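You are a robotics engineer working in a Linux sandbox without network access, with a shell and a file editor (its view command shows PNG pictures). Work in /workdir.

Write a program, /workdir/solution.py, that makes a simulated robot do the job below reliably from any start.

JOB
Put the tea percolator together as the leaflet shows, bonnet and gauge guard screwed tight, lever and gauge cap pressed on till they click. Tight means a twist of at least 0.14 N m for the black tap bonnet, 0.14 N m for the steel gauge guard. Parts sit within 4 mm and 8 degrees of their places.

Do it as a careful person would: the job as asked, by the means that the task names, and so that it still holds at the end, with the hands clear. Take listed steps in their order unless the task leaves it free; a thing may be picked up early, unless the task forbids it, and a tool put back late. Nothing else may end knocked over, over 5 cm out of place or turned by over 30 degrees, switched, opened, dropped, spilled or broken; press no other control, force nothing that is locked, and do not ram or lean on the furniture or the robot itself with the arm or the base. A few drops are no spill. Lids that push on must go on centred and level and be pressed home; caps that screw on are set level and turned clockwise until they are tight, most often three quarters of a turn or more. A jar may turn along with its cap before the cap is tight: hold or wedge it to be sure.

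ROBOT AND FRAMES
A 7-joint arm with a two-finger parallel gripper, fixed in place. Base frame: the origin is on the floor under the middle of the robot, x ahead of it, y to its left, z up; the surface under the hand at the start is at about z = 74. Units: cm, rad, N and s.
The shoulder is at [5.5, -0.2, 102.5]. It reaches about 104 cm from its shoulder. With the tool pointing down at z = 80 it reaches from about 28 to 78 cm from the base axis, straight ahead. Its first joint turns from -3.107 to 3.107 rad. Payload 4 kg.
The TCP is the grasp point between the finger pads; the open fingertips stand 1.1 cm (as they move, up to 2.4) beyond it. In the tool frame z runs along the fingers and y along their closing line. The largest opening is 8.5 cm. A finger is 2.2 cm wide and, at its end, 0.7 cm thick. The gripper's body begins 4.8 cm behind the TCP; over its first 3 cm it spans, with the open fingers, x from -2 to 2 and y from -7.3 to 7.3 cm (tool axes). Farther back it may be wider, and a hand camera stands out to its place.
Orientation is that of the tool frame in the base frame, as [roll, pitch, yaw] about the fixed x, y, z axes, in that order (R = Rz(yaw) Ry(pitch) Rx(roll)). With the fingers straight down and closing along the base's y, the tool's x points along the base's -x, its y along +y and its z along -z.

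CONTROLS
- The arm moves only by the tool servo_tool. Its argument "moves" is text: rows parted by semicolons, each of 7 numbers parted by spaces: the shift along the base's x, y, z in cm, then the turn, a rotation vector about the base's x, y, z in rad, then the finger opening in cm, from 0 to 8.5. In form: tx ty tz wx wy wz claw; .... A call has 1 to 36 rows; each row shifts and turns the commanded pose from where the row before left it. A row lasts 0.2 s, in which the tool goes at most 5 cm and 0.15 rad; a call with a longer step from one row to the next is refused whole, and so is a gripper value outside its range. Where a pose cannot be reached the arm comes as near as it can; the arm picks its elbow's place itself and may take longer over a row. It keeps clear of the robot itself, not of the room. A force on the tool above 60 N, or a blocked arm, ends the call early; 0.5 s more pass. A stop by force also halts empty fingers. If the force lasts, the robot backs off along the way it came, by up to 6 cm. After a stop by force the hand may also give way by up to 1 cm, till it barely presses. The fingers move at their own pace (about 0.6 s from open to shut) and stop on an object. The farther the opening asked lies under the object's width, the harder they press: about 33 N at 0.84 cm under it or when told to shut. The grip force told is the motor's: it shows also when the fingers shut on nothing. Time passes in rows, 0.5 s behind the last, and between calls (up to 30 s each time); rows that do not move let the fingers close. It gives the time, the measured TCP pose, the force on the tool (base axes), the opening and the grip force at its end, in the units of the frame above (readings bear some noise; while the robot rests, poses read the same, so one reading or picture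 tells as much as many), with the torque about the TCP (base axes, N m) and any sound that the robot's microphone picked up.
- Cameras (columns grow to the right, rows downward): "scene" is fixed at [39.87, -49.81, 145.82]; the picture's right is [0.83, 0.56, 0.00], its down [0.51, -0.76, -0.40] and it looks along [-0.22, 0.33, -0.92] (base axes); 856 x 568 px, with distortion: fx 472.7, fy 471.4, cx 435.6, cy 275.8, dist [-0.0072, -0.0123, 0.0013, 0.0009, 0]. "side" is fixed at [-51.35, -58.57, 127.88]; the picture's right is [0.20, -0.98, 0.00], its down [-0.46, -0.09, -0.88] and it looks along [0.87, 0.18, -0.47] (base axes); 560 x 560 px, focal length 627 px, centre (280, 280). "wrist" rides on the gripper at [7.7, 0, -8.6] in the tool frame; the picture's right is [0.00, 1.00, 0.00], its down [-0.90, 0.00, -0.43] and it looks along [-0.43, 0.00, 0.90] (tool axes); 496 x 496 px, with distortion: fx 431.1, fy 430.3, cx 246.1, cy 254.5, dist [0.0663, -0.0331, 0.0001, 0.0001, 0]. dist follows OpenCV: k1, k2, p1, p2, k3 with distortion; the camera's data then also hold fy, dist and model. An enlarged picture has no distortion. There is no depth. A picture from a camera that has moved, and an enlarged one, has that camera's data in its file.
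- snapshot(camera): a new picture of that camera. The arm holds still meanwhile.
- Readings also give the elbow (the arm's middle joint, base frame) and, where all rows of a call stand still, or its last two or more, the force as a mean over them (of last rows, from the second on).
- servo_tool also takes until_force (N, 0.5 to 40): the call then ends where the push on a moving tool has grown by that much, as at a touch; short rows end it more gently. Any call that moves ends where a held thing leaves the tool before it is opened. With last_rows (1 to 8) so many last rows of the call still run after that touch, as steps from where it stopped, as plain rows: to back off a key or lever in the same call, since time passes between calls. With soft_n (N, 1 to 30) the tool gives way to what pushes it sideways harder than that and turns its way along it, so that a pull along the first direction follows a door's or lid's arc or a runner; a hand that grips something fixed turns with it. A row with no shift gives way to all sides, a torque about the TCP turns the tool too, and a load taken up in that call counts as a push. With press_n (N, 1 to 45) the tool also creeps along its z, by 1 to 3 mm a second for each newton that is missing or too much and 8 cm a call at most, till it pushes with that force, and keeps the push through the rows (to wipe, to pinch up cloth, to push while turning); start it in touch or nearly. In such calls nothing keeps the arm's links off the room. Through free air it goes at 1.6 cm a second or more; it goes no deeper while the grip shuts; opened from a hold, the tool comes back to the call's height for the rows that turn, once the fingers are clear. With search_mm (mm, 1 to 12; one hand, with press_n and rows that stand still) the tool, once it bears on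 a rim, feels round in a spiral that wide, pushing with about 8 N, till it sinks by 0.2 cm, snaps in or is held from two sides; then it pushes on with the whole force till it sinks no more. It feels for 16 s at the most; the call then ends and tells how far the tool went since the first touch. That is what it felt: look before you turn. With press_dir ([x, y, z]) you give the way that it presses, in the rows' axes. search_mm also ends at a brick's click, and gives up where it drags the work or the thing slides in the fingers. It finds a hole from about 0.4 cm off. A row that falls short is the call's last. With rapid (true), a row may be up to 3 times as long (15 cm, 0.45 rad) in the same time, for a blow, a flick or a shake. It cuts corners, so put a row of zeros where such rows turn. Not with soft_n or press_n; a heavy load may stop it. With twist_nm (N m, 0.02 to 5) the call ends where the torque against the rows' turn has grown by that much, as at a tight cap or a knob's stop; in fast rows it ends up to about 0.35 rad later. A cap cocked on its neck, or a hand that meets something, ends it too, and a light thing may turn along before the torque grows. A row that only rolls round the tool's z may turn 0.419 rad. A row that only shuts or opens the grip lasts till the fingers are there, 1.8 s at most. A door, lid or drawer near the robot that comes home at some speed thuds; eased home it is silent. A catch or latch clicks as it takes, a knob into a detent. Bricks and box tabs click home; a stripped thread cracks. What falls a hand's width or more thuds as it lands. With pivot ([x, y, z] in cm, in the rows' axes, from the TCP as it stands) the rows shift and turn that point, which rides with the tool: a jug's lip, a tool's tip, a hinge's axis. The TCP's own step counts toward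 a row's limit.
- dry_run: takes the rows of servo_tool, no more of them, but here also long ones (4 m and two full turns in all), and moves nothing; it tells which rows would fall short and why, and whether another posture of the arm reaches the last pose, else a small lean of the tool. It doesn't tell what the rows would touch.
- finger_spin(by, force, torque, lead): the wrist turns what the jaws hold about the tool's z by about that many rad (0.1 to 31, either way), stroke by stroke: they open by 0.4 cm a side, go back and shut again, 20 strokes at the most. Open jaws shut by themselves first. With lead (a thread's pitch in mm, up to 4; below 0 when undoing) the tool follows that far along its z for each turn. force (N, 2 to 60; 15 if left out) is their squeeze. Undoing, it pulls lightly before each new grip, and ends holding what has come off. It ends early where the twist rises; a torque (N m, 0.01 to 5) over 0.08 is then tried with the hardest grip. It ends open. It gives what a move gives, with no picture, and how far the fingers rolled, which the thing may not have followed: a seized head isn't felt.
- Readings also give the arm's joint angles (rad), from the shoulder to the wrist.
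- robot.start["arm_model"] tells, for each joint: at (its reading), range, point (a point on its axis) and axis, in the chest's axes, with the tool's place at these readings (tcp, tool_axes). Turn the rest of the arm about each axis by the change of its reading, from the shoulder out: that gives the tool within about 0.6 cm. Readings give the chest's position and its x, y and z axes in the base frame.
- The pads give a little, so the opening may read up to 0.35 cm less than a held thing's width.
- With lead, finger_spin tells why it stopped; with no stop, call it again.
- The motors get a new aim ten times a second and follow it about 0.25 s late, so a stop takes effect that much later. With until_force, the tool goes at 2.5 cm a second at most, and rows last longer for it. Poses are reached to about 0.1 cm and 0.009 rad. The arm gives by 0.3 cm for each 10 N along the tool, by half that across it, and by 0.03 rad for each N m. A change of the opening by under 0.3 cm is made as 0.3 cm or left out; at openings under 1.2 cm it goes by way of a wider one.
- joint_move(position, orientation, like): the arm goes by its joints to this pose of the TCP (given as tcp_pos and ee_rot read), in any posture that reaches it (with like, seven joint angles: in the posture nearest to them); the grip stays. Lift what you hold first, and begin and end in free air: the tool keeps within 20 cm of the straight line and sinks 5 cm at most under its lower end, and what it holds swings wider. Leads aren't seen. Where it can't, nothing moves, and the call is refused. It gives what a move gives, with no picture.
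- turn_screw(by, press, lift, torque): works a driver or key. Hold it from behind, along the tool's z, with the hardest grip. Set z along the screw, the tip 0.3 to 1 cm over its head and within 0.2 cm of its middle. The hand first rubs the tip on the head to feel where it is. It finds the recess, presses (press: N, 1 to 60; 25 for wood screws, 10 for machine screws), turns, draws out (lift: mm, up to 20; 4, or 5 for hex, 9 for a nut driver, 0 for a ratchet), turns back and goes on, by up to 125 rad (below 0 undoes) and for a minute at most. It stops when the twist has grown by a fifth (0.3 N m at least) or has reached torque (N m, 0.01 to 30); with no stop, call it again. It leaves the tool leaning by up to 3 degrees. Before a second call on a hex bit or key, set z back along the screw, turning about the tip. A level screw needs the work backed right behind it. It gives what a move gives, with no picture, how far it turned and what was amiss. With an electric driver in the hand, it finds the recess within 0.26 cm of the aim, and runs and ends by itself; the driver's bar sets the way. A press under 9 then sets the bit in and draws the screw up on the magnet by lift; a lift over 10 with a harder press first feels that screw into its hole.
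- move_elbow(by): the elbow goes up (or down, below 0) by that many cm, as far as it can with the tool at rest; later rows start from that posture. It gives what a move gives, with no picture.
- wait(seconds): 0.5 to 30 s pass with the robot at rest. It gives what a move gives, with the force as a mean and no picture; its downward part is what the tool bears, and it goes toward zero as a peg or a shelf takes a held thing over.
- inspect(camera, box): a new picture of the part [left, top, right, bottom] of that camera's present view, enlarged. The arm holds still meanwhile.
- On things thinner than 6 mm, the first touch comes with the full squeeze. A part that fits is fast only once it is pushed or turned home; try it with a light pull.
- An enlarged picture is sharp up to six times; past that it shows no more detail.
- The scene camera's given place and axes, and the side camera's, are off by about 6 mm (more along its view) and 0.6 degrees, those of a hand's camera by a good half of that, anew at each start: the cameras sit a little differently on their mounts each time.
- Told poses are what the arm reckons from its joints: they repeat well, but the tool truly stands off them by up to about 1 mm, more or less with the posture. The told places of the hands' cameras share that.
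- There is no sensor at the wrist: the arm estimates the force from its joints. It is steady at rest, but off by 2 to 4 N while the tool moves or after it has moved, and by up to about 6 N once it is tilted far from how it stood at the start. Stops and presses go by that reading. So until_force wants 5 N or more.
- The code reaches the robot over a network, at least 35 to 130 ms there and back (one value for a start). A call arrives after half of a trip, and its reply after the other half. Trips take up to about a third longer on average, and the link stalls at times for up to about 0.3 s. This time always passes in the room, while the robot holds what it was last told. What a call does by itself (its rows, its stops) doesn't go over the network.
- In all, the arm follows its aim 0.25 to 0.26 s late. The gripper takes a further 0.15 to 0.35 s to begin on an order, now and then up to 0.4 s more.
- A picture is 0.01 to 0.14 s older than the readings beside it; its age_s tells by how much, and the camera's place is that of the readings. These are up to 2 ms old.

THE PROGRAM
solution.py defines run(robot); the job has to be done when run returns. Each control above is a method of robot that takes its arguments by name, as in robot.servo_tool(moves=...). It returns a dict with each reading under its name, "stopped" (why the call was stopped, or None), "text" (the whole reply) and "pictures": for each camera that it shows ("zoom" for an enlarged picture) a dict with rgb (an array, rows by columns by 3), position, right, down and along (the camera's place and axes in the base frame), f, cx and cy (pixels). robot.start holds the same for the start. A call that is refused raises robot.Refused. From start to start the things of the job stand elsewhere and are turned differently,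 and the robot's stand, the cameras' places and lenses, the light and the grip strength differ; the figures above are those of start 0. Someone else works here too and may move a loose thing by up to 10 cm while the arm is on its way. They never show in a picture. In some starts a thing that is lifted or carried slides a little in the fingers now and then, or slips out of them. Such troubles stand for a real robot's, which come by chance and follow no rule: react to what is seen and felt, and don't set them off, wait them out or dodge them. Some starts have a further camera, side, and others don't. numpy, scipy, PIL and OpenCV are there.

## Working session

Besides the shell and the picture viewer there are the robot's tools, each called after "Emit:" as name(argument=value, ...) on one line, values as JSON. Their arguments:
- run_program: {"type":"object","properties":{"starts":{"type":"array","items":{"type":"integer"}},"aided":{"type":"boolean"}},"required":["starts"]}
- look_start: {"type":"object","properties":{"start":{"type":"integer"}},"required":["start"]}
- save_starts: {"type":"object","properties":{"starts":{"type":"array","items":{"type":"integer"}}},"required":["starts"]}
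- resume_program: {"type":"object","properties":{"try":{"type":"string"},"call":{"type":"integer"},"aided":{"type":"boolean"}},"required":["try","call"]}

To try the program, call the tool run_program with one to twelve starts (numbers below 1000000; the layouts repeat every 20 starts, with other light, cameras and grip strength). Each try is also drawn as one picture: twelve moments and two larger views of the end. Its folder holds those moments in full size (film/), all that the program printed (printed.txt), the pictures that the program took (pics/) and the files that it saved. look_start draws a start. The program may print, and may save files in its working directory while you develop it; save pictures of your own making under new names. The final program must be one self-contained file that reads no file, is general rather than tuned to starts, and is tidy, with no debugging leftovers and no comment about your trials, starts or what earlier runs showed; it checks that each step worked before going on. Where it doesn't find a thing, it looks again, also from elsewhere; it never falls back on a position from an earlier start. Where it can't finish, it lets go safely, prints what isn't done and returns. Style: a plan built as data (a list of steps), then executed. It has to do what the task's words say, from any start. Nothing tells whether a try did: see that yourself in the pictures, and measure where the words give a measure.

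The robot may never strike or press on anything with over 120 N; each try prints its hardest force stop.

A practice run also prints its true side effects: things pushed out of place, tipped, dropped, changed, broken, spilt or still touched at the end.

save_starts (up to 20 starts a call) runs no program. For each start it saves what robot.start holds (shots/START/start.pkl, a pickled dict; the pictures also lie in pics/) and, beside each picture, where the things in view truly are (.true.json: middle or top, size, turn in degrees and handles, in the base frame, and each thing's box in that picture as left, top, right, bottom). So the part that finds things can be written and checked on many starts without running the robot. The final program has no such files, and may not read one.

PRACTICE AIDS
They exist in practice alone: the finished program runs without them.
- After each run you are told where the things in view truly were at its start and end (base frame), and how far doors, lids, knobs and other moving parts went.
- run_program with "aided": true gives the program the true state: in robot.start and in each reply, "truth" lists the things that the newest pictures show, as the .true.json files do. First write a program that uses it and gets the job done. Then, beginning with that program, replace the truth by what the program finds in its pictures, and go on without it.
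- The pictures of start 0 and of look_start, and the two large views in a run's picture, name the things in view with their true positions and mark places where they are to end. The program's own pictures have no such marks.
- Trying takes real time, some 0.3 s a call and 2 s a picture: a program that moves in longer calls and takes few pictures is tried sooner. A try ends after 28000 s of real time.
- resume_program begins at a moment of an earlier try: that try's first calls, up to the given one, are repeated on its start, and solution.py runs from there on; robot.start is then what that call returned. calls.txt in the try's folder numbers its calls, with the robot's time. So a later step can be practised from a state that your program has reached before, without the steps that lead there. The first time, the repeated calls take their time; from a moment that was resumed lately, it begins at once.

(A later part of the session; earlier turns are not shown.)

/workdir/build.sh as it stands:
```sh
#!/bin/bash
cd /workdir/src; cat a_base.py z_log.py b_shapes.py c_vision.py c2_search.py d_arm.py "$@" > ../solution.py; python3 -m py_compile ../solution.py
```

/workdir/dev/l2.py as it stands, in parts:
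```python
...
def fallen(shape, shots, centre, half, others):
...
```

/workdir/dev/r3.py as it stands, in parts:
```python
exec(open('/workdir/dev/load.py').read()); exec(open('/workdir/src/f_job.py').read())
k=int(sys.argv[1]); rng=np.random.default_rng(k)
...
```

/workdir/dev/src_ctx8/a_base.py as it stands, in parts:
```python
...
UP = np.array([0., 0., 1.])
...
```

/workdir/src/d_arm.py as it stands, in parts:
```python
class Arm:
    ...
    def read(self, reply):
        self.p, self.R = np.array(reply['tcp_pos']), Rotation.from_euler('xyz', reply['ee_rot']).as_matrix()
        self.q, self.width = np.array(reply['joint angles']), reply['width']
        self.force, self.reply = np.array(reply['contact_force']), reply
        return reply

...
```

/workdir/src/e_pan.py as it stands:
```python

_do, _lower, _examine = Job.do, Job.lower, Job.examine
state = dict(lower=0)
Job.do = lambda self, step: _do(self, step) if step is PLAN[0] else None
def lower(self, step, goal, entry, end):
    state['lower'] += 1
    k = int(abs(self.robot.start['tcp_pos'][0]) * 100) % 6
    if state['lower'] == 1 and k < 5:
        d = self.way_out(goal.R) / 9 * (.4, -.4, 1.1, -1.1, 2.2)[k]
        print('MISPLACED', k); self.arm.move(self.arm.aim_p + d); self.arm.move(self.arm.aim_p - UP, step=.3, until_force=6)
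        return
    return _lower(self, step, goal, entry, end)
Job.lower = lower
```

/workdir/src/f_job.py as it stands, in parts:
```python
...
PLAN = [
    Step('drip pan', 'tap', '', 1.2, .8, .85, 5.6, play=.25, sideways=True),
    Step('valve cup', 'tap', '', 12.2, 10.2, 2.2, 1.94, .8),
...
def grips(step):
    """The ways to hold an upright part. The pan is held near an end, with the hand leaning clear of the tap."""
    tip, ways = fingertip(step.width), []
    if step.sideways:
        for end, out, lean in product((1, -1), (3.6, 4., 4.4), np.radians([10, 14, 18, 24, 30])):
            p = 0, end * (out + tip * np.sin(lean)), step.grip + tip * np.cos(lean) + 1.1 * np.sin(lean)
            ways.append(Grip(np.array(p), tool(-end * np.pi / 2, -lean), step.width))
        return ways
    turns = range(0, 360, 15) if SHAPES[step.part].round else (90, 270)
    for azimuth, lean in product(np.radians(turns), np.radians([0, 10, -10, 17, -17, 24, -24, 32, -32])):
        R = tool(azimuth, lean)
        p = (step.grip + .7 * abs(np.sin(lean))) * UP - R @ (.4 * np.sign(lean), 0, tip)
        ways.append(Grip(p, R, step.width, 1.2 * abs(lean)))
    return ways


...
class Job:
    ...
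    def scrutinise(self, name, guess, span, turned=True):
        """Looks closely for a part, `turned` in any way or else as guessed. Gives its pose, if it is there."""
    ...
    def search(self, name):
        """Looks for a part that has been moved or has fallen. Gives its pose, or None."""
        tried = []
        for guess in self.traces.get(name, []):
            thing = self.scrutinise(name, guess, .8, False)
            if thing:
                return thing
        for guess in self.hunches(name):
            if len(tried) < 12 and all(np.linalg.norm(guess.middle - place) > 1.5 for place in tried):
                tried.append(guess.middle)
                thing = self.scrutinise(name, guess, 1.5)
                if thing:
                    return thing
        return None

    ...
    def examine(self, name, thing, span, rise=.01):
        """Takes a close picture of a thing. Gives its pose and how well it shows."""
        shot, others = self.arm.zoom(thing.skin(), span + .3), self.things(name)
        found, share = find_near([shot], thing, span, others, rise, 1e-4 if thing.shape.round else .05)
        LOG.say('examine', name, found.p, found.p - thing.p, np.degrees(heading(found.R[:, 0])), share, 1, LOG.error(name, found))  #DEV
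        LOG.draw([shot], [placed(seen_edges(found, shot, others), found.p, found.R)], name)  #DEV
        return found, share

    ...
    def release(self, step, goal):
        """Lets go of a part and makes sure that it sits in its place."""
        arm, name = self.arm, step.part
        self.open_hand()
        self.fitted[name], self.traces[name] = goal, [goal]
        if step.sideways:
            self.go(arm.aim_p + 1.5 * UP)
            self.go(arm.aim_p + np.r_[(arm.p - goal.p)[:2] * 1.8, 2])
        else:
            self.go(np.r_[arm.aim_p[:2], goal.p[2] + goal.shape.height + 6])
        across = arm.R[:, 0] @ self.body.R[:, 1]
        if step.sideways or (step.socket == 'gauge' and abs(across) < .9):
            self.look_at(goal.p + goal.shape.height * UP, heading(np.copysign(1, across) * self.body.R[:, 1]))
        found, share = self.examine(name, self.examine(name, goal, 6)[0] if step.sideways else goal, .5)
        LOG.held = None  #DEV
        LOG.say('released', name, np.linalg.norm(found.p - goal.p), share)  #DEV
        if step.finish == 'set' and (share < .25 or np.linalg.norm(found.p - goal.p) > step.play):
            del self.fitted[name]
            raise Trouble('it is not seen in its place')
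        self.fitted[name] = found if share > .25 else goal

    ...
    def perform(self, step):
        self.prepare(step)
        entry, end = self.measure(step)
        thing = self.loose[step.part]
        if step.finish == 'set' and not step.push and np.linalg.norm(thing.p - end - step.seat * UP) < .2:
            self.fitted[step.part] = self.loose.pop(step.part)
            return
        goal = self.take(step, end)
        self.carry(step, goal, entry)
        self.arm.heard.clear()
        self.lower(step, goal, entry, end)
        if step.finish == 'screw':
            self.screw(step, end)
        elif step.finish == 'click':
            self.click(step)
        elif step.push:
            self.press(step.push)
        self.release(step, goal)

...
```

```bash
cd /workdir; python3 - <<'E'
s=open('src/f_job.py').read()
old="""        found, share = self.examine(name, self.examine(name, goal, 6)[0] if step.sideways else goal, .5)
"""
new="""        if step.sideways:
            found, share = self.examine(name, self.examine(name, goal, 6)[0], .5, .3)
        else:
            found, share = self.examine(name, goal, .5)
"""
assert old in s
s=s.replace(old,new)
s=s.replace("play=.25","play=.28")
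old="""        \"\"\"Looks for a part that has been moved or has fallen. Gives its pose, or None.\"\"\"
        tried = []
        for guess in self.traces.get(name, []):
            thing = self.scrutinise(name, guess, .8, False)
"""
new="""        \"\"\"Looks for a part that has been moved or has fallen. Gives its pose, or None.

        The pan's slats look like its ends, so a guess at its pose is not trusted.
        \"\"\"
        tried = []
        for guess in self.traces.get(name, []):
            thing = self.scrutinise(name, guess, .8, isinstance(guess.shape, Pan))
"""
assert old in s
s=s.replace(old,new)
old="np.linalg.norm(thing.p - end - step.seat * UP) < .2:"
assert old in s
s=s.replace("""        if step.finish == 'set' and not step.push and np.linalg.norm(thing.p - end - step.seat * UP) < .2:
""","""        if step.finish == 'set' and not step.push and np.linalg.norm(thing.p - end - step.seat * UP) < .8 * step.play:
""")
open('src/f_job.py','w').write(s)
E
./build.sh f_job.py e_pan.py; awk 'length>120 && !/#DEV/' src/f_job.py src/d_arm.py
```

```text
(no output)
```

Emit:
run_program(starts=[135,206,214,205,213,202], aided=true)

```text
start 135: the program ran to its end; ended at 231 s after 126 calls; force stops 0; side effects: none; picture: runs/049_start135/film.png
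truly, at the start (base frame, cm): tea percolator middle [30.7, -32.1, 85.2], turned -135.0 degrees; white valve cup middle [28.2, -56.2, 75.9], turned -137.0 degrees; brass plunger middle [10.3, -38.7, 77.2], turned -137.0 degrees; orange gauge seal middle [13.3, -70.0, 75.2], turned -137.0 degrees; clear gauge tube middle [6.0, -42.9, 78.7], turned -137.0 degrees; steel riser stem middle [-1.8, -50.6, 80.8], turned -137.0 degrees; steel tea basket middle [65.5, -13.2, 76.4], turned 160.0 degrees; steel basket cover middle [55.9, -26.1, 75.7], turned -132.0 degrees; percolator lid middle [47.6, -9.1, 76.8], turned -132.0 degrees; grey drip pan middle [17.7, -51.7, 75.4], turned -137.0 degrees; black tap bonnet middle [22.4, -61.0, 75.8], turned -137.0 degrees; red tap lever middle [17.9, -65.6, 77.5], turned -137.0 degrees; steel gauge guard middle [6.7, -53.1, 78.9], turned -137.0 degrees; blue gauge cap middle [1.9, -57.8, 75.9], turned -137.0 degrees; teal parts tray middle [52.8, -13.8, 74.7], turned -132.0 degrees
truly, at the end (base frame, cm): tea percolator middle [30.7, -32.1, 85.2], turned -135.0 degrees; white valve cup middle [28.2, -56.2, 75.9], turned -137.0 degrees; brass plunger middle [10.3, -38.7, 77.2], turned -137.0 degrees; orange gauge seal middle [13.3, -70.0, 75.2], turned -137.0 degrees; clear gauge tube middle [6.0, -42.9, 78.7], turned -137.0 degrees; steel riser stem middle [-1.8, -50.6, 80.8], turned -137.0 degrees; steel tea basket middle [65.5, -13.2, 76.4], turned 160.0 degrees; steel basket cover middle [55.9, -26.1, 75.7], turned -132.0 degrees; percolator lid middle [47.6, -9.1, 76.8], turned -132.0 degrees; grey drip pan middle [23.2, -24.4, 75.8], turned -135.0 degrees; black tap bonnet middle [22.4, -61.0, 75.8], turned -137.0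 degrees; red tap lever middle [17.9, -65.6, 77.5], turned -137.0 degrees; steel gauge guard middle [6.7, -53.1, 78.9], turned -137.0 degrees; blue gauge cap middle [1.9, -57.8, 75.9], turned -137.0 degrees; teal parts tray middle [12.4, -54.0, 75.1], turned -137.0 degrees
MISPLACED 4
drip pan: it is not seen in its place; trying again
real 193 calls 126 q3 0.81 jumps 0 drip pan [-0.25 -0.14 -0.  ] tilt 0 yaw 0.0 age 0; valve cup [-26.27  18.81  -9.8 ] tilt 0 yaw 0 age 0; plunger [ -1.24

start 206: the program ran to its end; ended at 226 s after 120 calls; force stops 0; side effects: none; picture: runs/049_start206/film.png
truly, at the start (base frame, cm): tea percolator middle [39.5, -1.0, 85.2], turned -90.0 degrees; white valve cup middle [54.5, -19.0, 75.9], turned -90.0 degrees; brass plunger middle [29.5, -20.0, 77.2], turned -90.0 degrees; orange gauge seal middle [54.2, -39.3, 75.2], turned -90.0 degrees; clear gauge tube middle [29.5, -26.0, 78.7], turned -90.0 degrees; steel riser stem middle [29.8, -37.0, 80.8], turned -90.0 degrees; steel tea basket middle [52.8, 33.4, 76.4], turned -90.0 degrees; steel basket cover middle [54.1, 21.1, 75.7], turned -150.0 degrees; percolator lid middle [35.3, 26.2, 76.8], turned -90.0 degrees; grey drip pan middle [44.0, -23.5, 75.4], turned -90.0 degrees; black tap bonnet middle [54.0, -26.5, 75.8], turned -90.0 degrees; red tap lever middle [54.2, -33.0, 77.5], turned -90.0 degrees; steel gauge guard middle [37.5, -32.5, 78.9], turned -90.0 degrees; blue gauge cap middle [37.5, -39.2, 75.9], turned -90.0 degrees; teal parts tray middle [42.0, -29.0, 75.1], turned -90.0 degrees
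truly, at the end (base frame, cm): tea percolator middle [39.5, -1.0, 85.2], turned -90.0 degrees; white valve cup middle [54.5, -19.0, 75.9], turned -90.0 degrees; brass plunger middle [29.5, -20.0, 77.2], turned -90.0 degrees; orange gauge seal middle [54.2, -39.3, 75.2], turned -90.0 degrees; clear gauge tube middle [29.5, -26.0, 78.7], turned -90.0 degrees; steel riser stem middle [29.8, -37.0, 80.8], turned -90.0 degrees; steel tea basket middle [52.8, 33.4, 76.4], turned -90.0 degrees; steel basket cover middle [54.1, 21.1, 75.7], turned -150.0 degrees; percolator lid middle [35.3, 26.2, 76.8], turned -90.0 degrees; grey drip pan middle [28.6, -1.0, 75.8], turned -90.0 degrees; black tap bonnet middle [54.0, -26.5, 75.8], turned -90.0 degrees; red tap lever middle [54.2, -33.0, 77.5], turned -90.0 degrees; steel gauge guard middle [37.5, -32.5, 78.9], turned -90.0 degrees; blue gauge cap middle [37.5, -39.2, 75.9], turned -90.0 degrees; teal parts tray middle [42.0, -29.0, 75.1], turned -90.0 degrees; teal parts tray middle [42.3, 26.3, 74.7], turned -90.0 degrees
MISPLACED 0
drip pan: it is not seen in its place; trying again
real 204 calls 120 q3 1.15 jumps 0 valve cup [-26.   18.   -9.8] tilt 0 yaw 0 age 0; plunger [ -1.   19.  -10.6] tilt 0 yaw 0 age 0; bonnet [-25.5  25.5 -1

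start 214: the program ran to its end; ended at 232 s after 124 calls; force stops 0; side effects: none; picture: runs/049_start214/film.png
truly, at the start (base frame, cm): tea percolator middle [42.7, -0.7, 85.2], turned -89.0 degrees; white valve cup middle [54.5, -19.0, 75.9], turned -90.0 degrees; brass plunger middle [29.5, -20.0, 77.2], turned -90.0 degrees; orange gauge seal middle [54.2, -39.3, 75.2], turned -90.0 degrees; clear gauge tube middle [29.5, -26.0, 78.7], turned -90.0 degrees; steel riser stem middle [29.8, -37.0, 80.8], turned -90.0 degrees; steel tea basket middle [52.5, 34.4, 76.4], turned -88.0 degrees; steel basket cover middle [54.3, 19.7, 75.7], turned -149.0 degrees; percolator lid middle [35.2, 26.8, 76.8], turned -88.0 degrees; grey drip pan middle [44.0, -23.5, 75.4], turned -90.0 degrees; black tap bonnet middle [54.0, -26.5, 75.8], turned -90.0 degrees; red tap lever middle [54.2, -33.0, 77.5], turned -90.0 degrees; steel gauge guard middle [37.5, -32.5, 78.9], turned -90.0 degrees; blue gauge cap middle [37.5, -39.2, 75.9], turned -90.0 degrees; teal parts tray middle [42.0, -29.0, 75.1], turned -90.0 degrees
truly, at the end (base frame, cm): tea percolator middle [42.7, -0.7, 85.2], turned -89.0 degrees; white valve cup middle [54.5, -19.0, 75.9], turned -90.0 degrees; brass plunger middle [29.5, -20.0, 77.2], turned -90.0 degrees; orange gauge seal middle [54.2, -39.3, 75.2], turned -90.0 degrees; clear gauge tube middle [29.5, -26.0, 78.7], turned -90.0 degrees; steel riser stem middle [29.8, -37.0, 80.8], turned -90.0 degrees; steel tea basket middle [52.5, 34.4, 76.4], turned -88.0 degrees; steel basket cover middle [54.3, 19.7, 75.7], turned -149.0 degrees; percolator lid middle [35.2, 26.8, 76.8], turned -88.0 degrees; grey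 drip pan middle [31.8, -0.9, 75.8], turned -90.0 degrees; black tap bonnet middle [54.0, -26.5, 75.8], turned -90.0 degrees; red tap lever middle [54.2, -33.0, 77.5], turned -90.0 degrees; steel gauge guard middle [37.5, -32.5, 78.9], turned -90.0 degrees; blue gauge cap middle [37.5, -39.2, 75.9], turned -90.0 degrees; teal parts tray middle [42.0, -29.0, 75.1], turned -90.0 degrees; teal parts tray middle [42.2, 27.1, 74.7], turned -88.0 degrees
MISPLACED 4
drip pan: it is not seen in its place; trying again
real 201 calls 124 q3 1.89 jumps 0 valve cup [-22.48  18.5   -9.8 ] tilt 0 yaw 0 age 0; plunger [  2.53  19.07 -10.6 ] tilt 0 yaw 0 age 0; bonnet [-21.85

start 205: the program ran to its end; ended at 219 s after 118 calls; force stops 0; side effects: none; picture: runs/049_start205/film.png
truly, at the start (base frame, cm): tea percolator middle [39.5, -1.0, 85.2], turned -90.0 degrees; white valve cup middle [54.9, -18.9, 75.9], turned -90.0 degrees; brass plunger middle [29.9, -19.8, 77.2], turned -90.0 degrees; orange gauge seal middle [54.5, -39.2, 75.2], turned -90.0 degrees; clear gauge tube middle [29.9, -25.8, 78.7], turned -90.0 degrees; steel riser stem middle [30.2, -36.8, 80.8], turned -90.0 degrees; steel tea basket middle [53.0, 33.9, 76.4], turned -90.0 degrees; steel basket cover middle [53.8, 21.4, 75.7], turned -143.0 degrees; percolator lid middle [35.5, 26.9, 76.8], turned -90.0 degrees; grey drip pan middle [44.4, -23.3, 75.4], turned -90.0 degrees; black tap bonnet middle [54.4, -26.4, 75.8], turned -90.0 degrees; red tap lever middle [54.6, -32.9, 77.5], turned -90.0 degrees; steel gauge guard middle [37.9, -32.3, 78.9], turned -90.0 degrees; blue gauge cap middle [37.8, -39.0, 75.9], turned -90.0 degrees; teal parts tray middle [42.5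, 26.9, 74.7], turned -90.0 degrees
truly, at the end (base frame, cm): tea percolator middle [39.5, -1.0, 85.2], turned -90.0 degrees; white valve cup middle [54.9, -18.9, 75.9], turned -90.0 degrees; brass plunger middle [29.9, -19.8, 77.2], turned -90.0 degrees; orange gauge seal middle [54.5, -39.2, 75.2], turned -90.0 degrees; clear gauge tube middle [29.9, -25.8, 78.7], turned -90.0 degrees; steel riser stem middle [30.2, -36.8, 80.8], turned -90.0 degrees; steel tea basket middle [53.0, 33.9, 76.4], turned -90.0 degrees; steel basket cover middle [53.8, 21.4, 75.7], turned -143.0 degrees; percolator lid middle [35.5, 26.9, 76.8], turned -90.0 degrees; grey drip pan middle [28.5, -1.0, 75.8], turned -91.0 degrees; black tap bonnet middle [54.4, -26.4, 75.8], turned -90.0 degrees; red tap lever middle [54.6, -32.9, 77.5], turned -90.0 degrees; steel gauge guard middle [37.9, -32.3, 78.9], turned -90.0 degrees; blue gauge cap middle [37.8, -39.0, 75.9], turned -90.0 degrees; teal parts tray middle [42.4, -28.8, 75.1], turned -90.0 degrees; teal parts tray middle [42.5, 26.9, 74.7], turned -90.0 degrees
MISPLACED 2
drip pan: it is not seen in its place; trying again
real 198 calls 118 q3 1.50 jumps 0 valve cup [-26.4  17.9  -9.8] tilt 0 yaw 0 age 0; plunger [ -1.4  18.8 -10.6] tilt 0 yaw 0 age 0; bonnet [-25.9  25.4 -1

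start 213: the program ran to its end; ended at 331 s after 156 calls; force stops 0; side effects: none; picture: runs/049_start213/film.png
truly, at the start (base frame, cm): tea percolator middle [36.0, -37.0, 85.2], turned -132.0 degrees; white valve cup middle [32.2, -59.0, 75.9], turned -135.0 degrees; brass plunger middle [13.8, -42.1, 77.2], turned -135.0 degrees; orange gauge seal middle [17.6, -73.2, 75.2], turned -135.0 degrees; clear gauge tube middle [9.6, -46.3, 78.7], turned -135.0 degrees; steel riser stem middle [2.0, -54.3, 80.8], turned -135.0 degrees; steel tea basket middle [68.7, -17.0, 76.4], turned 38.0 degrees; steel basket cover middle [57.7, -30.5, 75.7], turned -150.0 degrees; percolator lid middle [50.9, -12.7, 76.8], turned -135.0 degrees; grey drip pan middle [21.6, -54.8, 75.4], turned -135.0 degrees; black tap bonnet middle [26.5, -64.0, 75.8], turned -135.0 degrees; red tap lever middle [22.1, -68.7, 77.5], turned -135.0 degrees; steel gauge guard middle [10.6, -56.6, 78.9], turned -135.0 degrees; blue gauge cap middle [5.9, -61.3, 75.9], turned -135.0 degrees; teal parts tray middle [16.3, -57.3, 75.1], turned -135.0 degrees; teal parts tray middle [55.9, -17.6, 74.7], turned -135.0 degrees
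truly, at the end (base frame, cm): tea percolator middle [36.0, -37.0, 85.2], turned -132.0 degrees; white valve cup middle [32.2, -59.0, 75.9], turned -135.0 degrees; brass plunger middle [13.8, -42.1, 77.2], turned -135.0 degrees; orange gauge seal middle [17.6, -73.2, 75.2], turned -135.0 degrees; clear gauge tube middle [9.6, -46.3, 78.7], turned -135.0 degrees; steel riser stem middle [2.0, -54.3, 80.8], turned -135.0 degrees; steel tea basket middle [68.7, -17.0, 76.4], turned 38.0 degrees; steel basket cover middle [57.7, -30.5, 75.7], turned -150.0 degrees; percolator lid middle [50.9, -12.7, 76.8], turned -135.0 degrees; grey drip pan middle [27.9, -29.6, 75.8], turned -132.0 degrees; black tap bonnet middle [26.5, -64.0, 75.8], turned -135.0 degrees; red tap lever middle [22.1, -68.7, 77.5], turned -135.0 degrees; steel gauge guard middle [10.6, -56.6, 78.9], turned -135.0 degrees; blue gauge cap middle [5.9, -61.3, 75.9], turned -135.0 degrees; teal parts tray middle [16.3, -57.3, 75.1], turned -135.0 degrees; teal parts tray middle [55.9, -17.6, 74.7], turned -135.0 degrees
drip pan: it is not between the fingers; trying again
MISPLACED 0
drip pan: it is not seen in its place; trying again
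real 253 calls 156 q3 1.53 jumps 1 valve cup [-22.9   18.89  -9.8 ] tilt 0 yaw 0 age 0; plunger [  2.09  18.64 -10.6 ] tilt 0 yaw 0 age 0; bonnet [-22.01

start 202: the program ran to its end; ended at 221 s after 120 calls; force stops 0; side effects: none; picture: runs/049_start202/film.png
truly, at the start (base frame, cm): tea percolator middle [38.6, -40.4, 85.2], turned -132.0 degrees; white valve cup middle [35.7, -62.6, 75.9], turned -135.0 degrees; brass plunger middle [17.3, -45.6, 77.2], turned -135.0 degrees; orange gauge seal middle [21.2, -76.7, 75.2], turned -135.0 degrees; clear gauge tube middle [13.1, -49.8, 78.7], turned -135.0 degrees; steel riser stem middle [5.5, -57.8, 80.8], turned -135.0 degrees; steel tea basket middle [75.6, -20.9, 76.4], turned 51.0 degrees; steel basket cover middle [65.1, -32.1, 75.7], turned 25.0 degrees; percolator lid middle [56.7, -14.2, 76.8], turned -134.0 degrees; grey drip pan middle [25.1, -58.3, 75.4], turned -135.0 degrees; black tap bonnet middle [30.1, -67.5, 75.8], turned -135.0 degrees; red tap lever middle [25.6, -72.3, 77.5], turned -135.0 degrees; steel gauge guard middle [14.2, -60.1, 78.9], turned -135.0 degrees; blue gauge cap middle [9.4, -64.8, 75.9], turned -135.0 degrees; teal parts tray middle [61.7, -19.0, 74.7], turned -134.0 degrees
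truly, at the end (base frame, cm): tea percolator middle [38.6, -40.4, 85.2], turned -132.0 degrees; white valve cup middle [35.7, -62.6, 75.9], turned -135.0 degrees; brass plunger middle [17.3, -45.6, 77.2], turned -135.0 degrees; orange gauge seal middle [21.2, -76.7, 75.2], turned -135.0 degrees; clear gauge tube middle [13.1, -49.8, 78.7], turned -135.0 degrees; steel riser stem middle [5.5, -57.8, 80.8], turned -135.0 degrees; steel tea basket middle [75.6, -20.9, 76.4], turned 51.0 degrees; steel basket cover middle [65.1, -32.1, 75.7], turned 25.0 degrees; percolator lid middle [56.7, -14.2, 76.8], turned -134.0 degrees; grey drip pan middle [30.5, -33.0, 75.8], turned -132.0 degrees; black tap bonnet middle [30.1, -67.5, 75.8], turned -135.0 degrees; red tap lever middle [25.6, -72.3, 77.5], turned -135.0 degrees; steel gauge guard middle [14.2, -60.1, 78.9], turned -135.0 degrees; blue gauge cap middle [9.4, -64.8, 75.9], turned -135.0 degrees; teal parts tray middle [19.8, -60.8, 75.1], turned -135.0 degrees
MISPLACED 2
drip pan: it is not seen in its place; trying again
real 186 calls 120 q3 0.57 jumps 0 valve cup [-23.7   18.44  -9.8 ] tilt 0 yaw 0 age 0; plunger [  1.35  18.12 -10.6 ] tilt 0 yaw 0 age 0; bonnet [-22.82
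```

```bash
cd /workdir; ./build.sh f_job.py; rm -rf dev/src_ctx9; cp -r src dev/src_ctx9
```

```text
(no output)
```

Emit:
run_program(starts=[220,221,222,223,224,225,226,227,228,229], aided=true)

```text
start 220: the program ran to its end; ended at 808 s after 486 calls; force stops 0; side effects: none; picture: runs/050_start220/film.png
truly, at the start (base frame, cm): tea percolator middle [30.8, -31.7, 85.2], turned -135.0 degrees; white valve cup middle [28.7, -55.0, 75.9], turned -134.0 degrees; brass plunger middle [9.9, -38.5, 77.2], turned -134.0 degrees; orange gauge seal middle [14.4, -69.5, 75.2], turned -134.0 degrees; clear gauge tube middle [5.7, -42.8, 78.7], turned -134.0 degrees; steel riser stem middle [-1.6, -51.0, 80.8], turned -134.0 degrees; steel tea basket middle [66.9, -15.4, 76.4], turned -135.0 degrees; steel basket cover middle [57.0, -25.3, 75.7], turned -135.0 degrees; percolator lid middle [49.6, -8.0, 76.8], turned -135.0 degrees; grey drip pan middle [18.0, -51.0, 75.4], turned -134.0 degrees; black tap bonnet middle [23.1, -60.1, 75.8], turned -134.0 degrees; red tap lever middle [18.8, -64.9, 77.5], turned -134.0 degrees; steel gauge guard middle [7.0, -53.0, 78.9], turned -134.0 degrees; blue gauge cap middle [2.4, -57.9, 75.9], turned -134.0 degrees; teal parts tray middle [54.5, -12.9, 74.7], turned -135.0 degrees
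truly, at the end (base frame, cm): tea percolator middle [30.7, -31.7, 85.2], turned -135.0 degrees; white valve cup middle [23.1, -24.0, 85.7], turned -133.0 degrees; brass plunger middle [23.0, -24.0, 87.8], turned -111.0 degrees; orange gauge seal middle [27.3, -28.3, 86.0], turned -103.0 degrees; clear gauge tube middle [27.3, -28.3, 91.1], turned -103.0 degrees; steel riser stem middle [35.6, -36.5, 88.4], turned -104.0 degrees; steel tea basket middle [35.6, -36.5, 91.5], turned -160.0 degrees; percolator lid middle [35.7, -36.5, 98.1], turned -165.0 degrees; grey drip pan middle [22.9, -24.0, 75.8], turned -134.0 degrees; black tap bonnet middle [23.0, -24.0, 86.6], turned -118.0 degrees; red tap lever middle [23.0, -24.0, 91.1], turned -134.0 degrees; steel gauge guard middle [27.3, -28.3, 89.3], turned -103.0 degrees; blue gauge cap middle [27.3, -28.3, 94.5], turned -105.0 degrees
SLID valve cup [-0.02  0.    0.3 ] [ 0.04 -0.02  0.32] 0 # 104
SLID guard [-0.04  0.    0.33] [-0.    0.02  0.28] 0 # 285
SLID cap [ 0.02  0.   -0.3 ] [ 0.05  0.03 -0.24] 0 # 378
real 717 calls 486 q3 1.82 jumps 0

start 221: the program ran to its end; ended at 1110 s after 537 calls; force stops 0; side effects: none; picture: runs/050_start221/film.png
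truly, at the start (base frame, cm): tea percolator middle [39.5, 9.0, 85.2], turned -90.0 degrees; white valve cup middle [54.5, -9.0, 75.9], turned -90.0 degrees; brass plunger middle [29.5, -10.0, 77.2], turned -90.0 degrees; orange gauge seal middle [54.2, -29.3, 75.2], turned -90.0 degrees; clear gauge tube middle [29.5, -16.0, 78.7], turned -90.0 degrees; steel riser stem middle [29.8, -27.0, 80.8], turned -90.0 degrees; steel tea basket middle [52.5, 44.0, 76.4], turned -90.0 degrees; steel basket cover middle [52.5, 30.0, 75.7], turned -90.0 degrees; percolator lid middle [35.0, 37.0, 76.8], turned -90.0 degrees; grey drip pan middle [44.0, -13.5, 75.4], turned -90.0 degrees; black tap bonnet middle [54.0, -16.5, 75.8], turned -90.0 degrees; red tap lever middle [54.2, -23.0, 77.5], turned -90.0 degrees; steel gauge guard middle [37.5, -22.5, 78.9], turned -90.0 degrees; blue gauge cap middle [37.5, -29.2, 75.9], turned -90.0 degrees; teal parts tray middle [42.0, 37.0, 74.7], turned -90.0 degrees
truly, at the end (base frame, cm): tea percolator middle [39.4, 9.2, 85.2], turned -91.0 degrees; white valve cup middle [28.4, 9.5, 85.7], turned -77.0 degrees; brass plunger middle [28.4, 9.4, 87.8], turned -59.0 degrees; orange gauge seal middle [34.6, 9.3, 86.0], turned -46.0 degrees; clear gauge tube middle [34.5, 9.2, 91.1], turned -45.0 degrees; steel riser stem middle [46.3, 9.0, 88.4], turned -30.0 degrees; steel tea basket middle [46.2, 9.1, 91.5], turned -119.0 degrees; steel basket cover middle [46.3, 9.1, 94.2], turned -101.0 degrees; percolator lid middle [46.3, 9.0, 98.1], turned -120.0 degrees; grey drip pan middle [28.4, 9.5, 75.8], turned -92.0 degrees; black tap bonnet middle [28.4, 9.4, 86.6], turned -106.0 degrees; red tap lever middle [28.4, 9.4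, 91.1], turned -90.0 degrees; steel gauge guard middle [34.5, 9.3, 89.3], turned -45.0 degrees; blue gauge cap middle [34.5, 9.3, 94.5], turned -31.0 degrees
drip pan: it is not between the fingers; trying again
real 885 calls 537 q3 2.44 jumps 0

start 222: the program ran to its end; ended at 1178 s after 598 calls; force stops 0; side effects: none; picture: runs/050_start222/film.png
truly, at the start (base frame, cm): tea percolator middle [38.6, -40.4, 85.2], turned -132.0 degrees; white valve cup middle [35.7, -62.6, 75.9], turned -135.0 degrees; brass plunger middle [17.3, -45.6, 77.2], turned -135.0 degrees; orange gauge seal middle [21.1, -76.7, 75.2], turned -135.0 degrees; clear gauge tube middle [13.1, -49.9, 78.7], turned -135.0 degrees; steel riser stem middle [5.5, -57.8, 80.8], turned -135.0 degrees; steel tea basket middle [75.6, -20.9, 76.4], turned 51.0 degrees; steel basket cover middle [65.1, -32.2, 75.7], turned 25.0 degrees; percolator lid middle [56.7, -14.2, 76.8], turned -134.0 degrees; grey drip pan middle [25.1, -58.3, 75.4], turned -135.0 degrees; black tap bonnet middle [30.1, -67.5, 75.8], turned -135.0 degrees; red tap lever middle [25.6, -72.3, 77.5], turned -135.0 degrees; steel gauge guard middle [14.1, -60.1, 78.9], turned -135.0 degrees; blue gauge cap middle [9.4, -64.8, 75.9], turned -135.0 degrees
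truly, at the end (base frame, cm): tea percolator middle [38.5, -40.3, 85.2], turned -133.0 degrees; white valve cup middle [30.5, -32.9, 85.7], turned -102.0 degrees; brass plunger middle [30.5, -32.9, 87.8], turned -121.0 degrees; orange gauge seal middle [34.9, -37.1, 86.0], turned -120.0 degrees; clear gauge tube middle [34.9, -37.0, 91.1], turned -120.0 degrees; steel riser stem middle [43.6, -45.0, 88.4], turned -105.0 degrees; steel tea basket middle [43.6, -45.0, 91.5], turned 21.0 degrees; steel basket cover middle [43.7, -45.1, 94.2], turned 14.0 degrees; percolator lid middle [43.7, -45.0, 98.1], turned -174.0 degrees; grey drip pan middle [30.7, -32.8, 75.8], turned -133.0 degrees; black tap bonnet middle [30.5, -32.9, 86.6], turned -121.0 degrees; red tap lever middle [30.5, -32.9, 91.1], turned -131.0 degrees; steel gauge guard middle [35.0, -37.0, 89.3], turned -119.0 degrees; blue gauge cap middle [35.0, -37.0, 94.5], turned -120.0 degrees
valve cup: it is not between the fingers; trying again
lid: it has slipped out; trying again
DROPPED lid [ 56.6 -14.2  96.8] [] # 520
lid: it has slipped out; trying again
DROPPED lid [ 56.5 -14.4  96.8] [] # 553
real 897 calls 598 q3 1.52 jumps 0 cover [-0.33 -0.04  0.  ] tilt 0 yaw 0 age 0; lid [-0.26 -0.11  0.  ] tilt 0 yaw 0 age 0;

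start 223: the program ran to its end; ended at 828 s after 505 calls; force stops 0; side effects: none; picture: runs/050_start223/film.png
truly, at the start (base frame, cm): tea percolator middle [30.7, -39.2, 85.2], turned -135.0 degrees; white valve cup middle [28.6, -62.6, 75.9], turned -135.0 degrees; brass plunger middle [10.3, -45.6, 77.2], turned -135.0 degrees; orange gauge seal middle [14.1, -76.7, 75.2], turned -135.0 degrees; clear gauge tube middle [6.0, -49.9, 78.7], turned -135.0 degrees; steel riser stem middle [-1.6, -57.8, 80.8], turned -135.0 degrees; steel tea basket middle [67.5, -23.5, 76.4], turned -124.0 degrees; steel basket cover middle [54.0, -36.2, 75.7], turned 25.0 degrees; percolator lid middle [47.4, -16.3, 76.8], turned -135.0 degrees; grey drip pan middle [18.0, -58.3, 75.4], turned -135.0 degrees; black tap bonnet middle [23.0, -67.5, 75.8], turned -135.0 degrees; red tap lever middle [18.5, -72.3, 77.5], turned -135.0 degrees; steel gauge guard middle [7.1, -60.1, 78.9], turned -135.0 degrees; blue gauge cap middle [2.3, -64.8, 75.9], turned -135.0 degrees
truly, at the end (base frame, cm): tea percolator middle [30.7, -39.2, 85.2], turned -135.0 degrees; white valve cup middle [23.0, -31.6, 85.7], turned -135.0 degrees; brass plunger middle [23.0, -31.5, 87.8], turned -120.0 degrees; orange gauge seal middle [27.3, -35.8, 86.0], turned -120.0 degrees; clear gauge tube middle [27.2, -35.9, 91.1], turned -105.0 degrees; steel riser stem middle [35.6, -44.0, 88.4], turned -105.0 degrees; steel tea basket middle [35.6, -44.0, 91.5], turned -144.0 degrees; percolator lid middle [35.6, -44.0, 98.1], turned -150.0 degrees; grey drip pan middle [23.1, -31.5, 75.8], turned -135.0 degrees; black tap bonnet middle [22.9, -31.5, 86.6], turned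 99.0 degrees; red tap lever middle [22.9, -31.5, 91.1], turned -134.0 degrees; steel gauge guard middle [27.3, -35.8, 89.3], turned -104.0 degrees; blue gauge cap middle [27.3, -35.8, 94.5], turned -105.0 degrees
real 761 calls 505 q3 1.71 jumps 0

start 224: the program ran to its end; ended at 791 s after 487 calls; force stops 0; side effects: none; picture: runs/050_start224/film.png
truly, at the start (base frame, cm): tea percolator middle [34.4, -42.7, 85.2], turned -133.0 degrees; white valve cup middle [32.2, -66.1, 75.9], turned -135.0 degrees; brass plunger middle [13.8, -49.1, 77.2], turned -135.0 degrees; orange gauge seal middle [17.6, -80.2, 75.2], turned -135.0 degrees; clear gauge tube middle [9.6, -53.4, 78.7], turned -135.0 degrees; steel riser stem middle [2.0, -61.4, 80.8], turned -135.0 degrees; steel tea basket middle [70.7, -22.4, 76.4], turned 85.0 degrees; steel basket cover middle [61.9, -35.5, 75.7], turned -129.0 degrees; percolator lid middle [52.7, -19.0, 76.8], turned -129.0 degrees; grey drip pan middle [21.6, -61.9, 75.4], turned -135.0 degrees; black tap bonnet middle [26.5, -71.1, 75.8], turned -135.0 degrees; red tap lever middle [22.1, -75.8, 77.5], turned -135.0 degrees; steel gauge guard middle [10.6, -63.6, 78.9], turned -135.0 degrees; blue gauge cap middle [5.9, -68.4, 75.9], turned -135.0 degrees
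truly, at the end (base frame, cm): tea percolator middle [34.4, -42.7, 85.2], turned -134.0 degrees; white valve cup middle [26.6, -35.2, 85.7], turned -135.0 degrees; brass plunger middle [26.6, -35.2, 87.8], turned -120.0 degrees; orange gauge seal middle [30.9, -39.4, 86.0], turned -105.0 degrees; clear gauge tube middle [30.9, -39.3, 91.1], turned -120.0 degrees; steel riser stem middle [39.5, -47.3, 88.4], turned -105.0 degrees; steel tea basket middle [39.4, -47.3, 91.5], turned 69.0 degrees; steel basket cover middle [39.5, -47.3, 94.2], turned -144.0 degrees; percolator lid middle [39.3, -47.5, 98.1], turned -147.0 degrees; grey drip pan middle [26.6, -35.2, 75.8], turned -133.0 degrees; black tap bonnet middle [26.5, -35.2, 86.6], turned -105.0 degrees; red tap lever middle [26.5, -35.2, 91.1], turned -133.0 degrees; steel gauge guard middle [30.9, -39.4, 89.3], turned -119.0 degrees; blue gauge cap middle [30.9, -39.4, 94.5], turned -105.0 degrees
SLID lever [ 0.13  0.   -0.31] [ 0.    0.   -0.01] 0 # 218
real 712 calls 487 q3 1.58 jumps 0 stem [-0.11 -0.23  0.  ] tilt 0 yaw 0 age 0; cover [-0.11 -0.23  0.  ] tilt 0 yaw 0 age 0;

start 225: the program ran to its end; ended at 825 s after 481 calls; force stops 0; side effects: none; picture: runs/050_start225/film.png
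truly, at the start (base frame, cm): tea percolator middle [39.5, -1.0, 85.2], turned -90.0 degrees; white valve cup middle [54.9, -18.9, 75.9], turned -90.0 degrees; brass plunger middle [29.9, -19.8, 77.2], turned -90.0 degrees; orange gauge seal middle [54.5, -39.2, 75.2], turned -90.0 degrees; clear gauge tube middle [29.9, -25.8, 78.7], turned -90.0 degrees; steel riser stem middle [30.2, -36.8, 80.8], turned -90.0 degrees; steel tea basket middle [53.0, 33.9, 76.4], turned -90.0 degrees; steel basket cover middle [53.8, 21.4, 75.7], turned -143.0 degrees; percolator lid middle [35.5, 26.9, 76.8], turned -90.0 degrees; grey drip pan middle [44.4, -23.3, 75.4], turned -90.0 degrees; black tap bonnet middle [54.4, -26.4, 75.8], turned -90.0 degrees; red tap lever middle [54.6, -32.9, 77.5], turned -90.0 degrees; steel gauge guard middle [37.9, -32.3, 78.9], turned -90.0 degrees; blue gauge cap middle [37.8, -39.0, 75.9], turned -90.0 degrees; teal parts tray middle [42.4, -28.8, 75.1], turned -90.0 degrees
truly, at the end (base frame, cm): tea percolator middle [39.4, -0.9, 85.2], turned -90.0 degrees; white valve cup middle [28.5, -0.9, 85.7], turned -75.0 degrees; brass plunger middle [28.5, -0.9, 87.8], turned -82.0 degrees; orange gauge seal middle [34.6, -0.9, 86.0], turned -60.0 degrees; clear gauge tube middle [34.6, -1.0, 91.1], turned -45.0 degrees; steel riser stem middle [46.2, -0.9, 88.4], turned -46.0 degrees; steel tea basket middle [46.3, -0.9, 91.5], turned -114.0 degrees; steel basket cover middle [46.2, -0.9, 94.2], turned -159.0 degrees; percolator lid middle [46.4, -1.0, 98.1], turned -135.0 degrees; grey drip pan middle [28.4, -0.7, 75.8], turned -90.0 degrees; black tap bonnet middle [28.5, -0.9, 86.6], turned -75.0 degrees; red tap lever middle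 [28.5, -0.9, 91.1], turned -90.0 degrees; steel gauge guard middle [34.6, -0.9, 89.3], turned -45.0 degrees; blue gauge cap middle [34.6, -0.9, 94.5], turned -45.0 degrees
real 721 calls 481 q3 2.44 jumps 0 lid [-0.25  0.1   0.  ] tilt 0 yaw 0 age 0;

start 226: the program ran to its end; ended at 837 s after 474 calls; force stops 0; side effects: none; picture: runs/050_start226/film.png
truly, at the start (base frame, cm): tea percolator middle [39.5, -1.0, 85.2], turned -90.0 degrees; white valve cup middle [54.5, -19.0, 75.9], turned -90.0 degrees; brass plunger middle [29.5, -20.0, 77.2], turned -90.0 degrees; orange gauge seal middle [54.2, -39.3, 75.2], turned -90.0 degrees; clear gauge tube middle [29.5, -26.0, 78.7], turned -90.0 degrees; steel riser stem middle [29.8, -37.0, 80.8], turned -90.0 degrees; steel tea basket middle [52.8, 33.4, 76.4], turned -90.0 degrees; steel basket cover middle [54.1, 21.1, 75.7], turned -150.0 degrees; percolator lid middle [35.3, 26.2, 76.8], turned -90.0 degrees; grey drip pan middle [44.0, -23.5, 75.4], turned -90.0 degrees; black tap bonnet middle [54.0, -26.5, 75.8], turned -90.0 degrees; red tap lever middle [54.2, -33.0, 77.5], turned -90.0 degrees; steel gauge guard middle [37.5, -32.5, 78.9], turned -90.0 degrees; blue gauge cap middle [37.5, -39.2, 75.9], turned -90.0 degrees; teal parts tray middle [42.0, -29.0, 75.1], turned -90.0 degrees
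truly, at the end (base frame, cm): tea percolator middle [39.4, -1.0, 85.2], turned -90.0 degrees; white valve cup middle [28.4, -0.9, 85.7], turned -79.0 degrees; brass plunger middle [28.4, -0.9, 87.8], turned -61.0 degrees; orange gauge seal middle [34.5, -1.0, 86.0], turned -60.0 degrees; clear gauge tube middle [34.6, -0.9, 91.1], turned -45.0 degrees; steel riser stem middle [46.2, -1.0, 88.4], turned -30.0 degrees; steel tea basket middle [46.1, -1.0, 91.5], turned -119.0 degrees; steel basket cover middle [46.2, -1.0, 94.2], turned -165.0 degrees; percolator lid middle [46.3, -1.1, 98.1], turned -120.0 degrees; grey drip pan middle [28.5, -1.0, 75.8], turned -90.0 degrees; black tap bonnet middle [28.4, -1.0, 86.6], turned 0.0 degrees; red tap lever middle [28.4, -1.0, 91.1], turned -90.0 degrees; steel gauge guard middle [34.5, -1.0, 89.3], turned -44.0 degrees; blue gauge cap middle [34.5, -1.0, 94.5], turned -45.0 degrees
real 739 calls 474 q3 2.66 jumps 0

start 227: the program ran to its end; ended at 819 s after 479 calls; force stops 0; side effects: none; picture: runs/050_start227/film.png
truly, at the start (base frame, cm): tea percolator middle [29.0, -37.6, 85.2], turned -138.0 degrees; white valve cup middle [25.1, -59.0, 75.9], turned -135.0 degrees; brass plunger middle [6.7, -42.1, 77.2], turned -135.0 degrees; orange gauge seal middle [10.6, -73.2, 75.2], turned -135.0 degrees; clear gauge tube middle [2.5, -46.3, 78.7], turned -135.0 degrees; steel riser stem middle [-5.1, -54.3, 80.8], turned -135.0 degrees; steel tea basket middle [62.2, -19.1, 76.4], turned -134.0 degrees; steel basket cover middle [52.4, -29.1, 75.7], turned -134.0 degrees; percolator lid middle [44.8, -11.9, 76.8], turned -134.0 degrees; grey drip pan middle [14.5, -54.8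, 75.4], turned -135.0 degrees; black tap bonnet middle [19.5, -64.0, 75.8], turned -135.0 degrees; red tap lever middle [15.0, -68.7, 77.5], turned -135.0 degrees; steel gauge guard middle [3.6, -56.6, 78.9], turned -135.0 degrees; blue gauge cap middle [-1.2, -61.3, 75.9], turned -135.0 degrees; teal parts tray middle [9.2, -57.3, 75.1], turned -135.0 degrees
truly, at the end (base frame, cm): tea percolator middle [29.0, -37.6, 85.2], turned -138.0 degrees; white valve cup middle [21.6, -29.5, 85.7], turned -120.0 degrees; brass plunger middle [21.6, -29.5, 87.8], turned -105.0 degrees; orange gauge seal middle [25.7, -34.1, 86.0], turned -135.0 degrees; clear gauge tube middle [25.7, -34.0, 91.1], turned -105.0 degrees; steel riser stem middle [33.5, -42.7, 88.4], turned -105.0 degrees; steel tea basket middle [33.5, -42.6, 91.5], turned -170.0 degrees; steel basket cover middle [33.6, -42.7, 94.2], turned -168.0 degrees; percolator lid middle [33.5, -42.8, 98.1], turned -179.0 degrees; grey drip pan middle [21.7, -29.5, 75.8], turned -138.0 degrees; black tap bonnet middle [21.7, -29.5, 86.6], turned -165.0 degrees; red tap lever middle [21.7, -29.5, 91.1], turned -137.0 degrees; steel gauge guard middle [25.7, -34.0, 89.3], turned -104.0 degrees; blue gauge cap middle [25.7, -34.0, 94.5], turned -105.0 degrees
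SLID stem [-0.    0.    0.53] [-0.    0.01  0.5 ] 0 # 400
real 710 calls 479 q3 1.75 jumps 0

start 228: the program ran to its end; ended at 1018 s after 525 calls; force stops 0; side effects: none; picture: runs/050_start228/film.png
truly, at the start (base frame, cm): tea percolator middle [27.2, -35.7, 85.2], turned -135.0 degrees; white valve cup middle [25.6, -58.6, 75.9], turned -135.0 degrees; brass plunger middle [7.1, -41.8, 77.2], turned -135.0 degrees; orange gauge seal middle [11.1, -72.9, 75.2], turned -135.0 degrees; clear gauge tube middle [2.9, -46.0, 78.7], turned -135.0 degrees; steel riser stem middle [-4.6, -54.1, 80.8], turned -135.0 degrees; steel tea basket middle [60.1, -18.2, 76.4], turned 157.0 degrees; steel basket cover middle [51.3, -30.0, 75.7], turned -135.0 degrees; percolator lid middle [43.8, -12.7, 76.8], turned -135.0 degrees; grey drip pan middle [15.0, -54.4, 75.4], turned -135.0 degrees; black tap bonnet middle [20.0, -63.6, 75.8], turned -135.0 degrees; red tap lever middle [15.6, -68.4, 77.5], turned -135.0 degrees; steel gauge guard middle [4.0, -56.3, 78.9], turned -135.0 degrees; blue gauge cap middle [-0.7, -61.0, 75.9], turned -135.0 degrees; teal parts tray middle [9.7, -56.9, 75.1], turned -135.0 degrees
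truly, at the end (base frame, cm): tea percolator middle [27.2, -35.6, 85.2], turned -136.0 degrees; white valve cup middle [19.5, -27.6, 85.7], turned -135.0 degrees; brass plunger middle [19.6, -27.7, 87.8], turned -121.0 degrees; orange gauge seal middle [23.9, -32.1, 86.0], turned -135.0 degrees; clear gauge tube middle [23.8, -32.1, 91.1], turned -105.0 degrees; steel riser stem middle [31.9, -40.3, 88.4], turned -104.0 degrees; steel tea basket middle [31.8, -40.3, 91.5], turned 130.0 degrees; percolator lid middle [32.1, -40.4, 98.1], turned -165.0 degrees; grey drip pan middle [19.6, -27.7, 75.8], turned -135.0 degrees; black tap bonnet middle [19.5, -27.7, 86.6], turned -120.0 degrees; red tap lever middle [19.5, -27.7, 91.1], turned -134.0 degrees; steel gauge guard middle [23.8, -32.1, 89.3], turned -104.0 degrees; blue gauge cap middle [23.8, -32.1, 94.5], turned -105.0 degrees
drip pan: it is not between the fingers; trying again
SLID lever [-0.09 -0.    0.63] [-0.02 -0.09  0.42] 1 # 255
SLID guard [-0.04  0.    0.44] [ 0.07 -0.04  0.32] 0 # 319
real 822 calls 525 q3 1.81 jumps 0

start 229: the program ran to its end; ended at 818 s after 474 calls; force stops 0; side effects: none; picture: runs/050_start229/film.png
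truly, at the start (base frame, cm): tea percolator middle [30.7, -32.1, 85.2], turned -135.0 degrees; white valve cup middle [28.8, -55.2, 75.9], turned -132.0 degrees; brass plunger middle [9.4, -39.3, 77.2], turned -132.0 degrees; orange gauge seal middle [15.1, -70.2, 75.2], turned -132.0 degrees; clear gauge tube middle [5.4, -43.8, 78.7], turned -132.0 degrees; steel riser stem middle [-1.7, -52.3, 80.8], turned -132.0 degrees; steel tea basket middle [68.1, -13.0, 76.4], turned -84.0 degrees; steel basket cover middle [57.1, -25.4, 75.7], turned -135.0 degrees; percolator lid middle [49.8, -8.0, 76.8], turned -135.0 degrees; grey drip pan middle [17.9, -51.6, 75.4], turned -132.0 degrees; black tap bonnet middle [23.4, -60.5, 75.8], turned -132.0 degrees; red tap lever middle [19.3, -65.5, 77.5], turned -132.0 degrees; steel gauge guard middle [7.1, -54.0, 78.9], turned -132.0 degrees; blue gauge cap middle [2.7, -59.0, 75.9], turned -132.0 degrees; teal parts tray middle [54.7, -13.0, 74.7], turned -135.0 degrees
truly, at the end (base frame, cm): tea percolator middle [30.7, -32.1, 85.2], turned -135.0 degrees; white valve cup middle [23.0, -24.3, 85.7], turned -134.0 degrees; brass plunger middle [23.0, -24.3, 87.8], turned -116.0 degrees; orange gauge seal middle [27.3, -28.6, 86.0], turned -115.0 degrees; clear gauge tube middle [27.3, -28.6, 91.1], turned -102.0 degrees; steel riser stem middle [35.6, -36.8, 88.4], turned -102.0 degrees; steel tea basket middle [35.5, -36.8, 91.5], turned -114.0 degrees; steel basket cover middle [35.6, -36.8, 94.2], turned -151.0 degrees; percolator lid middle [35.6, -37.0, 98.1], turned -166.0 degrees; grey drip pan middle [23.0, -24.4, 75.8], turned -135.0 degrees; black tap bonnet middle [23.0, -24.3, 86.6], turned -132.0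 degrees; red tap lever middle [23.0, -24.3, 91.1], turned -134.0 degrees; steel gauge guard middle [27.3, -28.7, 89.3], turned -101.0 degrees; blue gauge cap middle [27.3, -28.7, 94.5], turned -103.0 degrees
real 719 calls 474 q3 1.77 jumps 0
```

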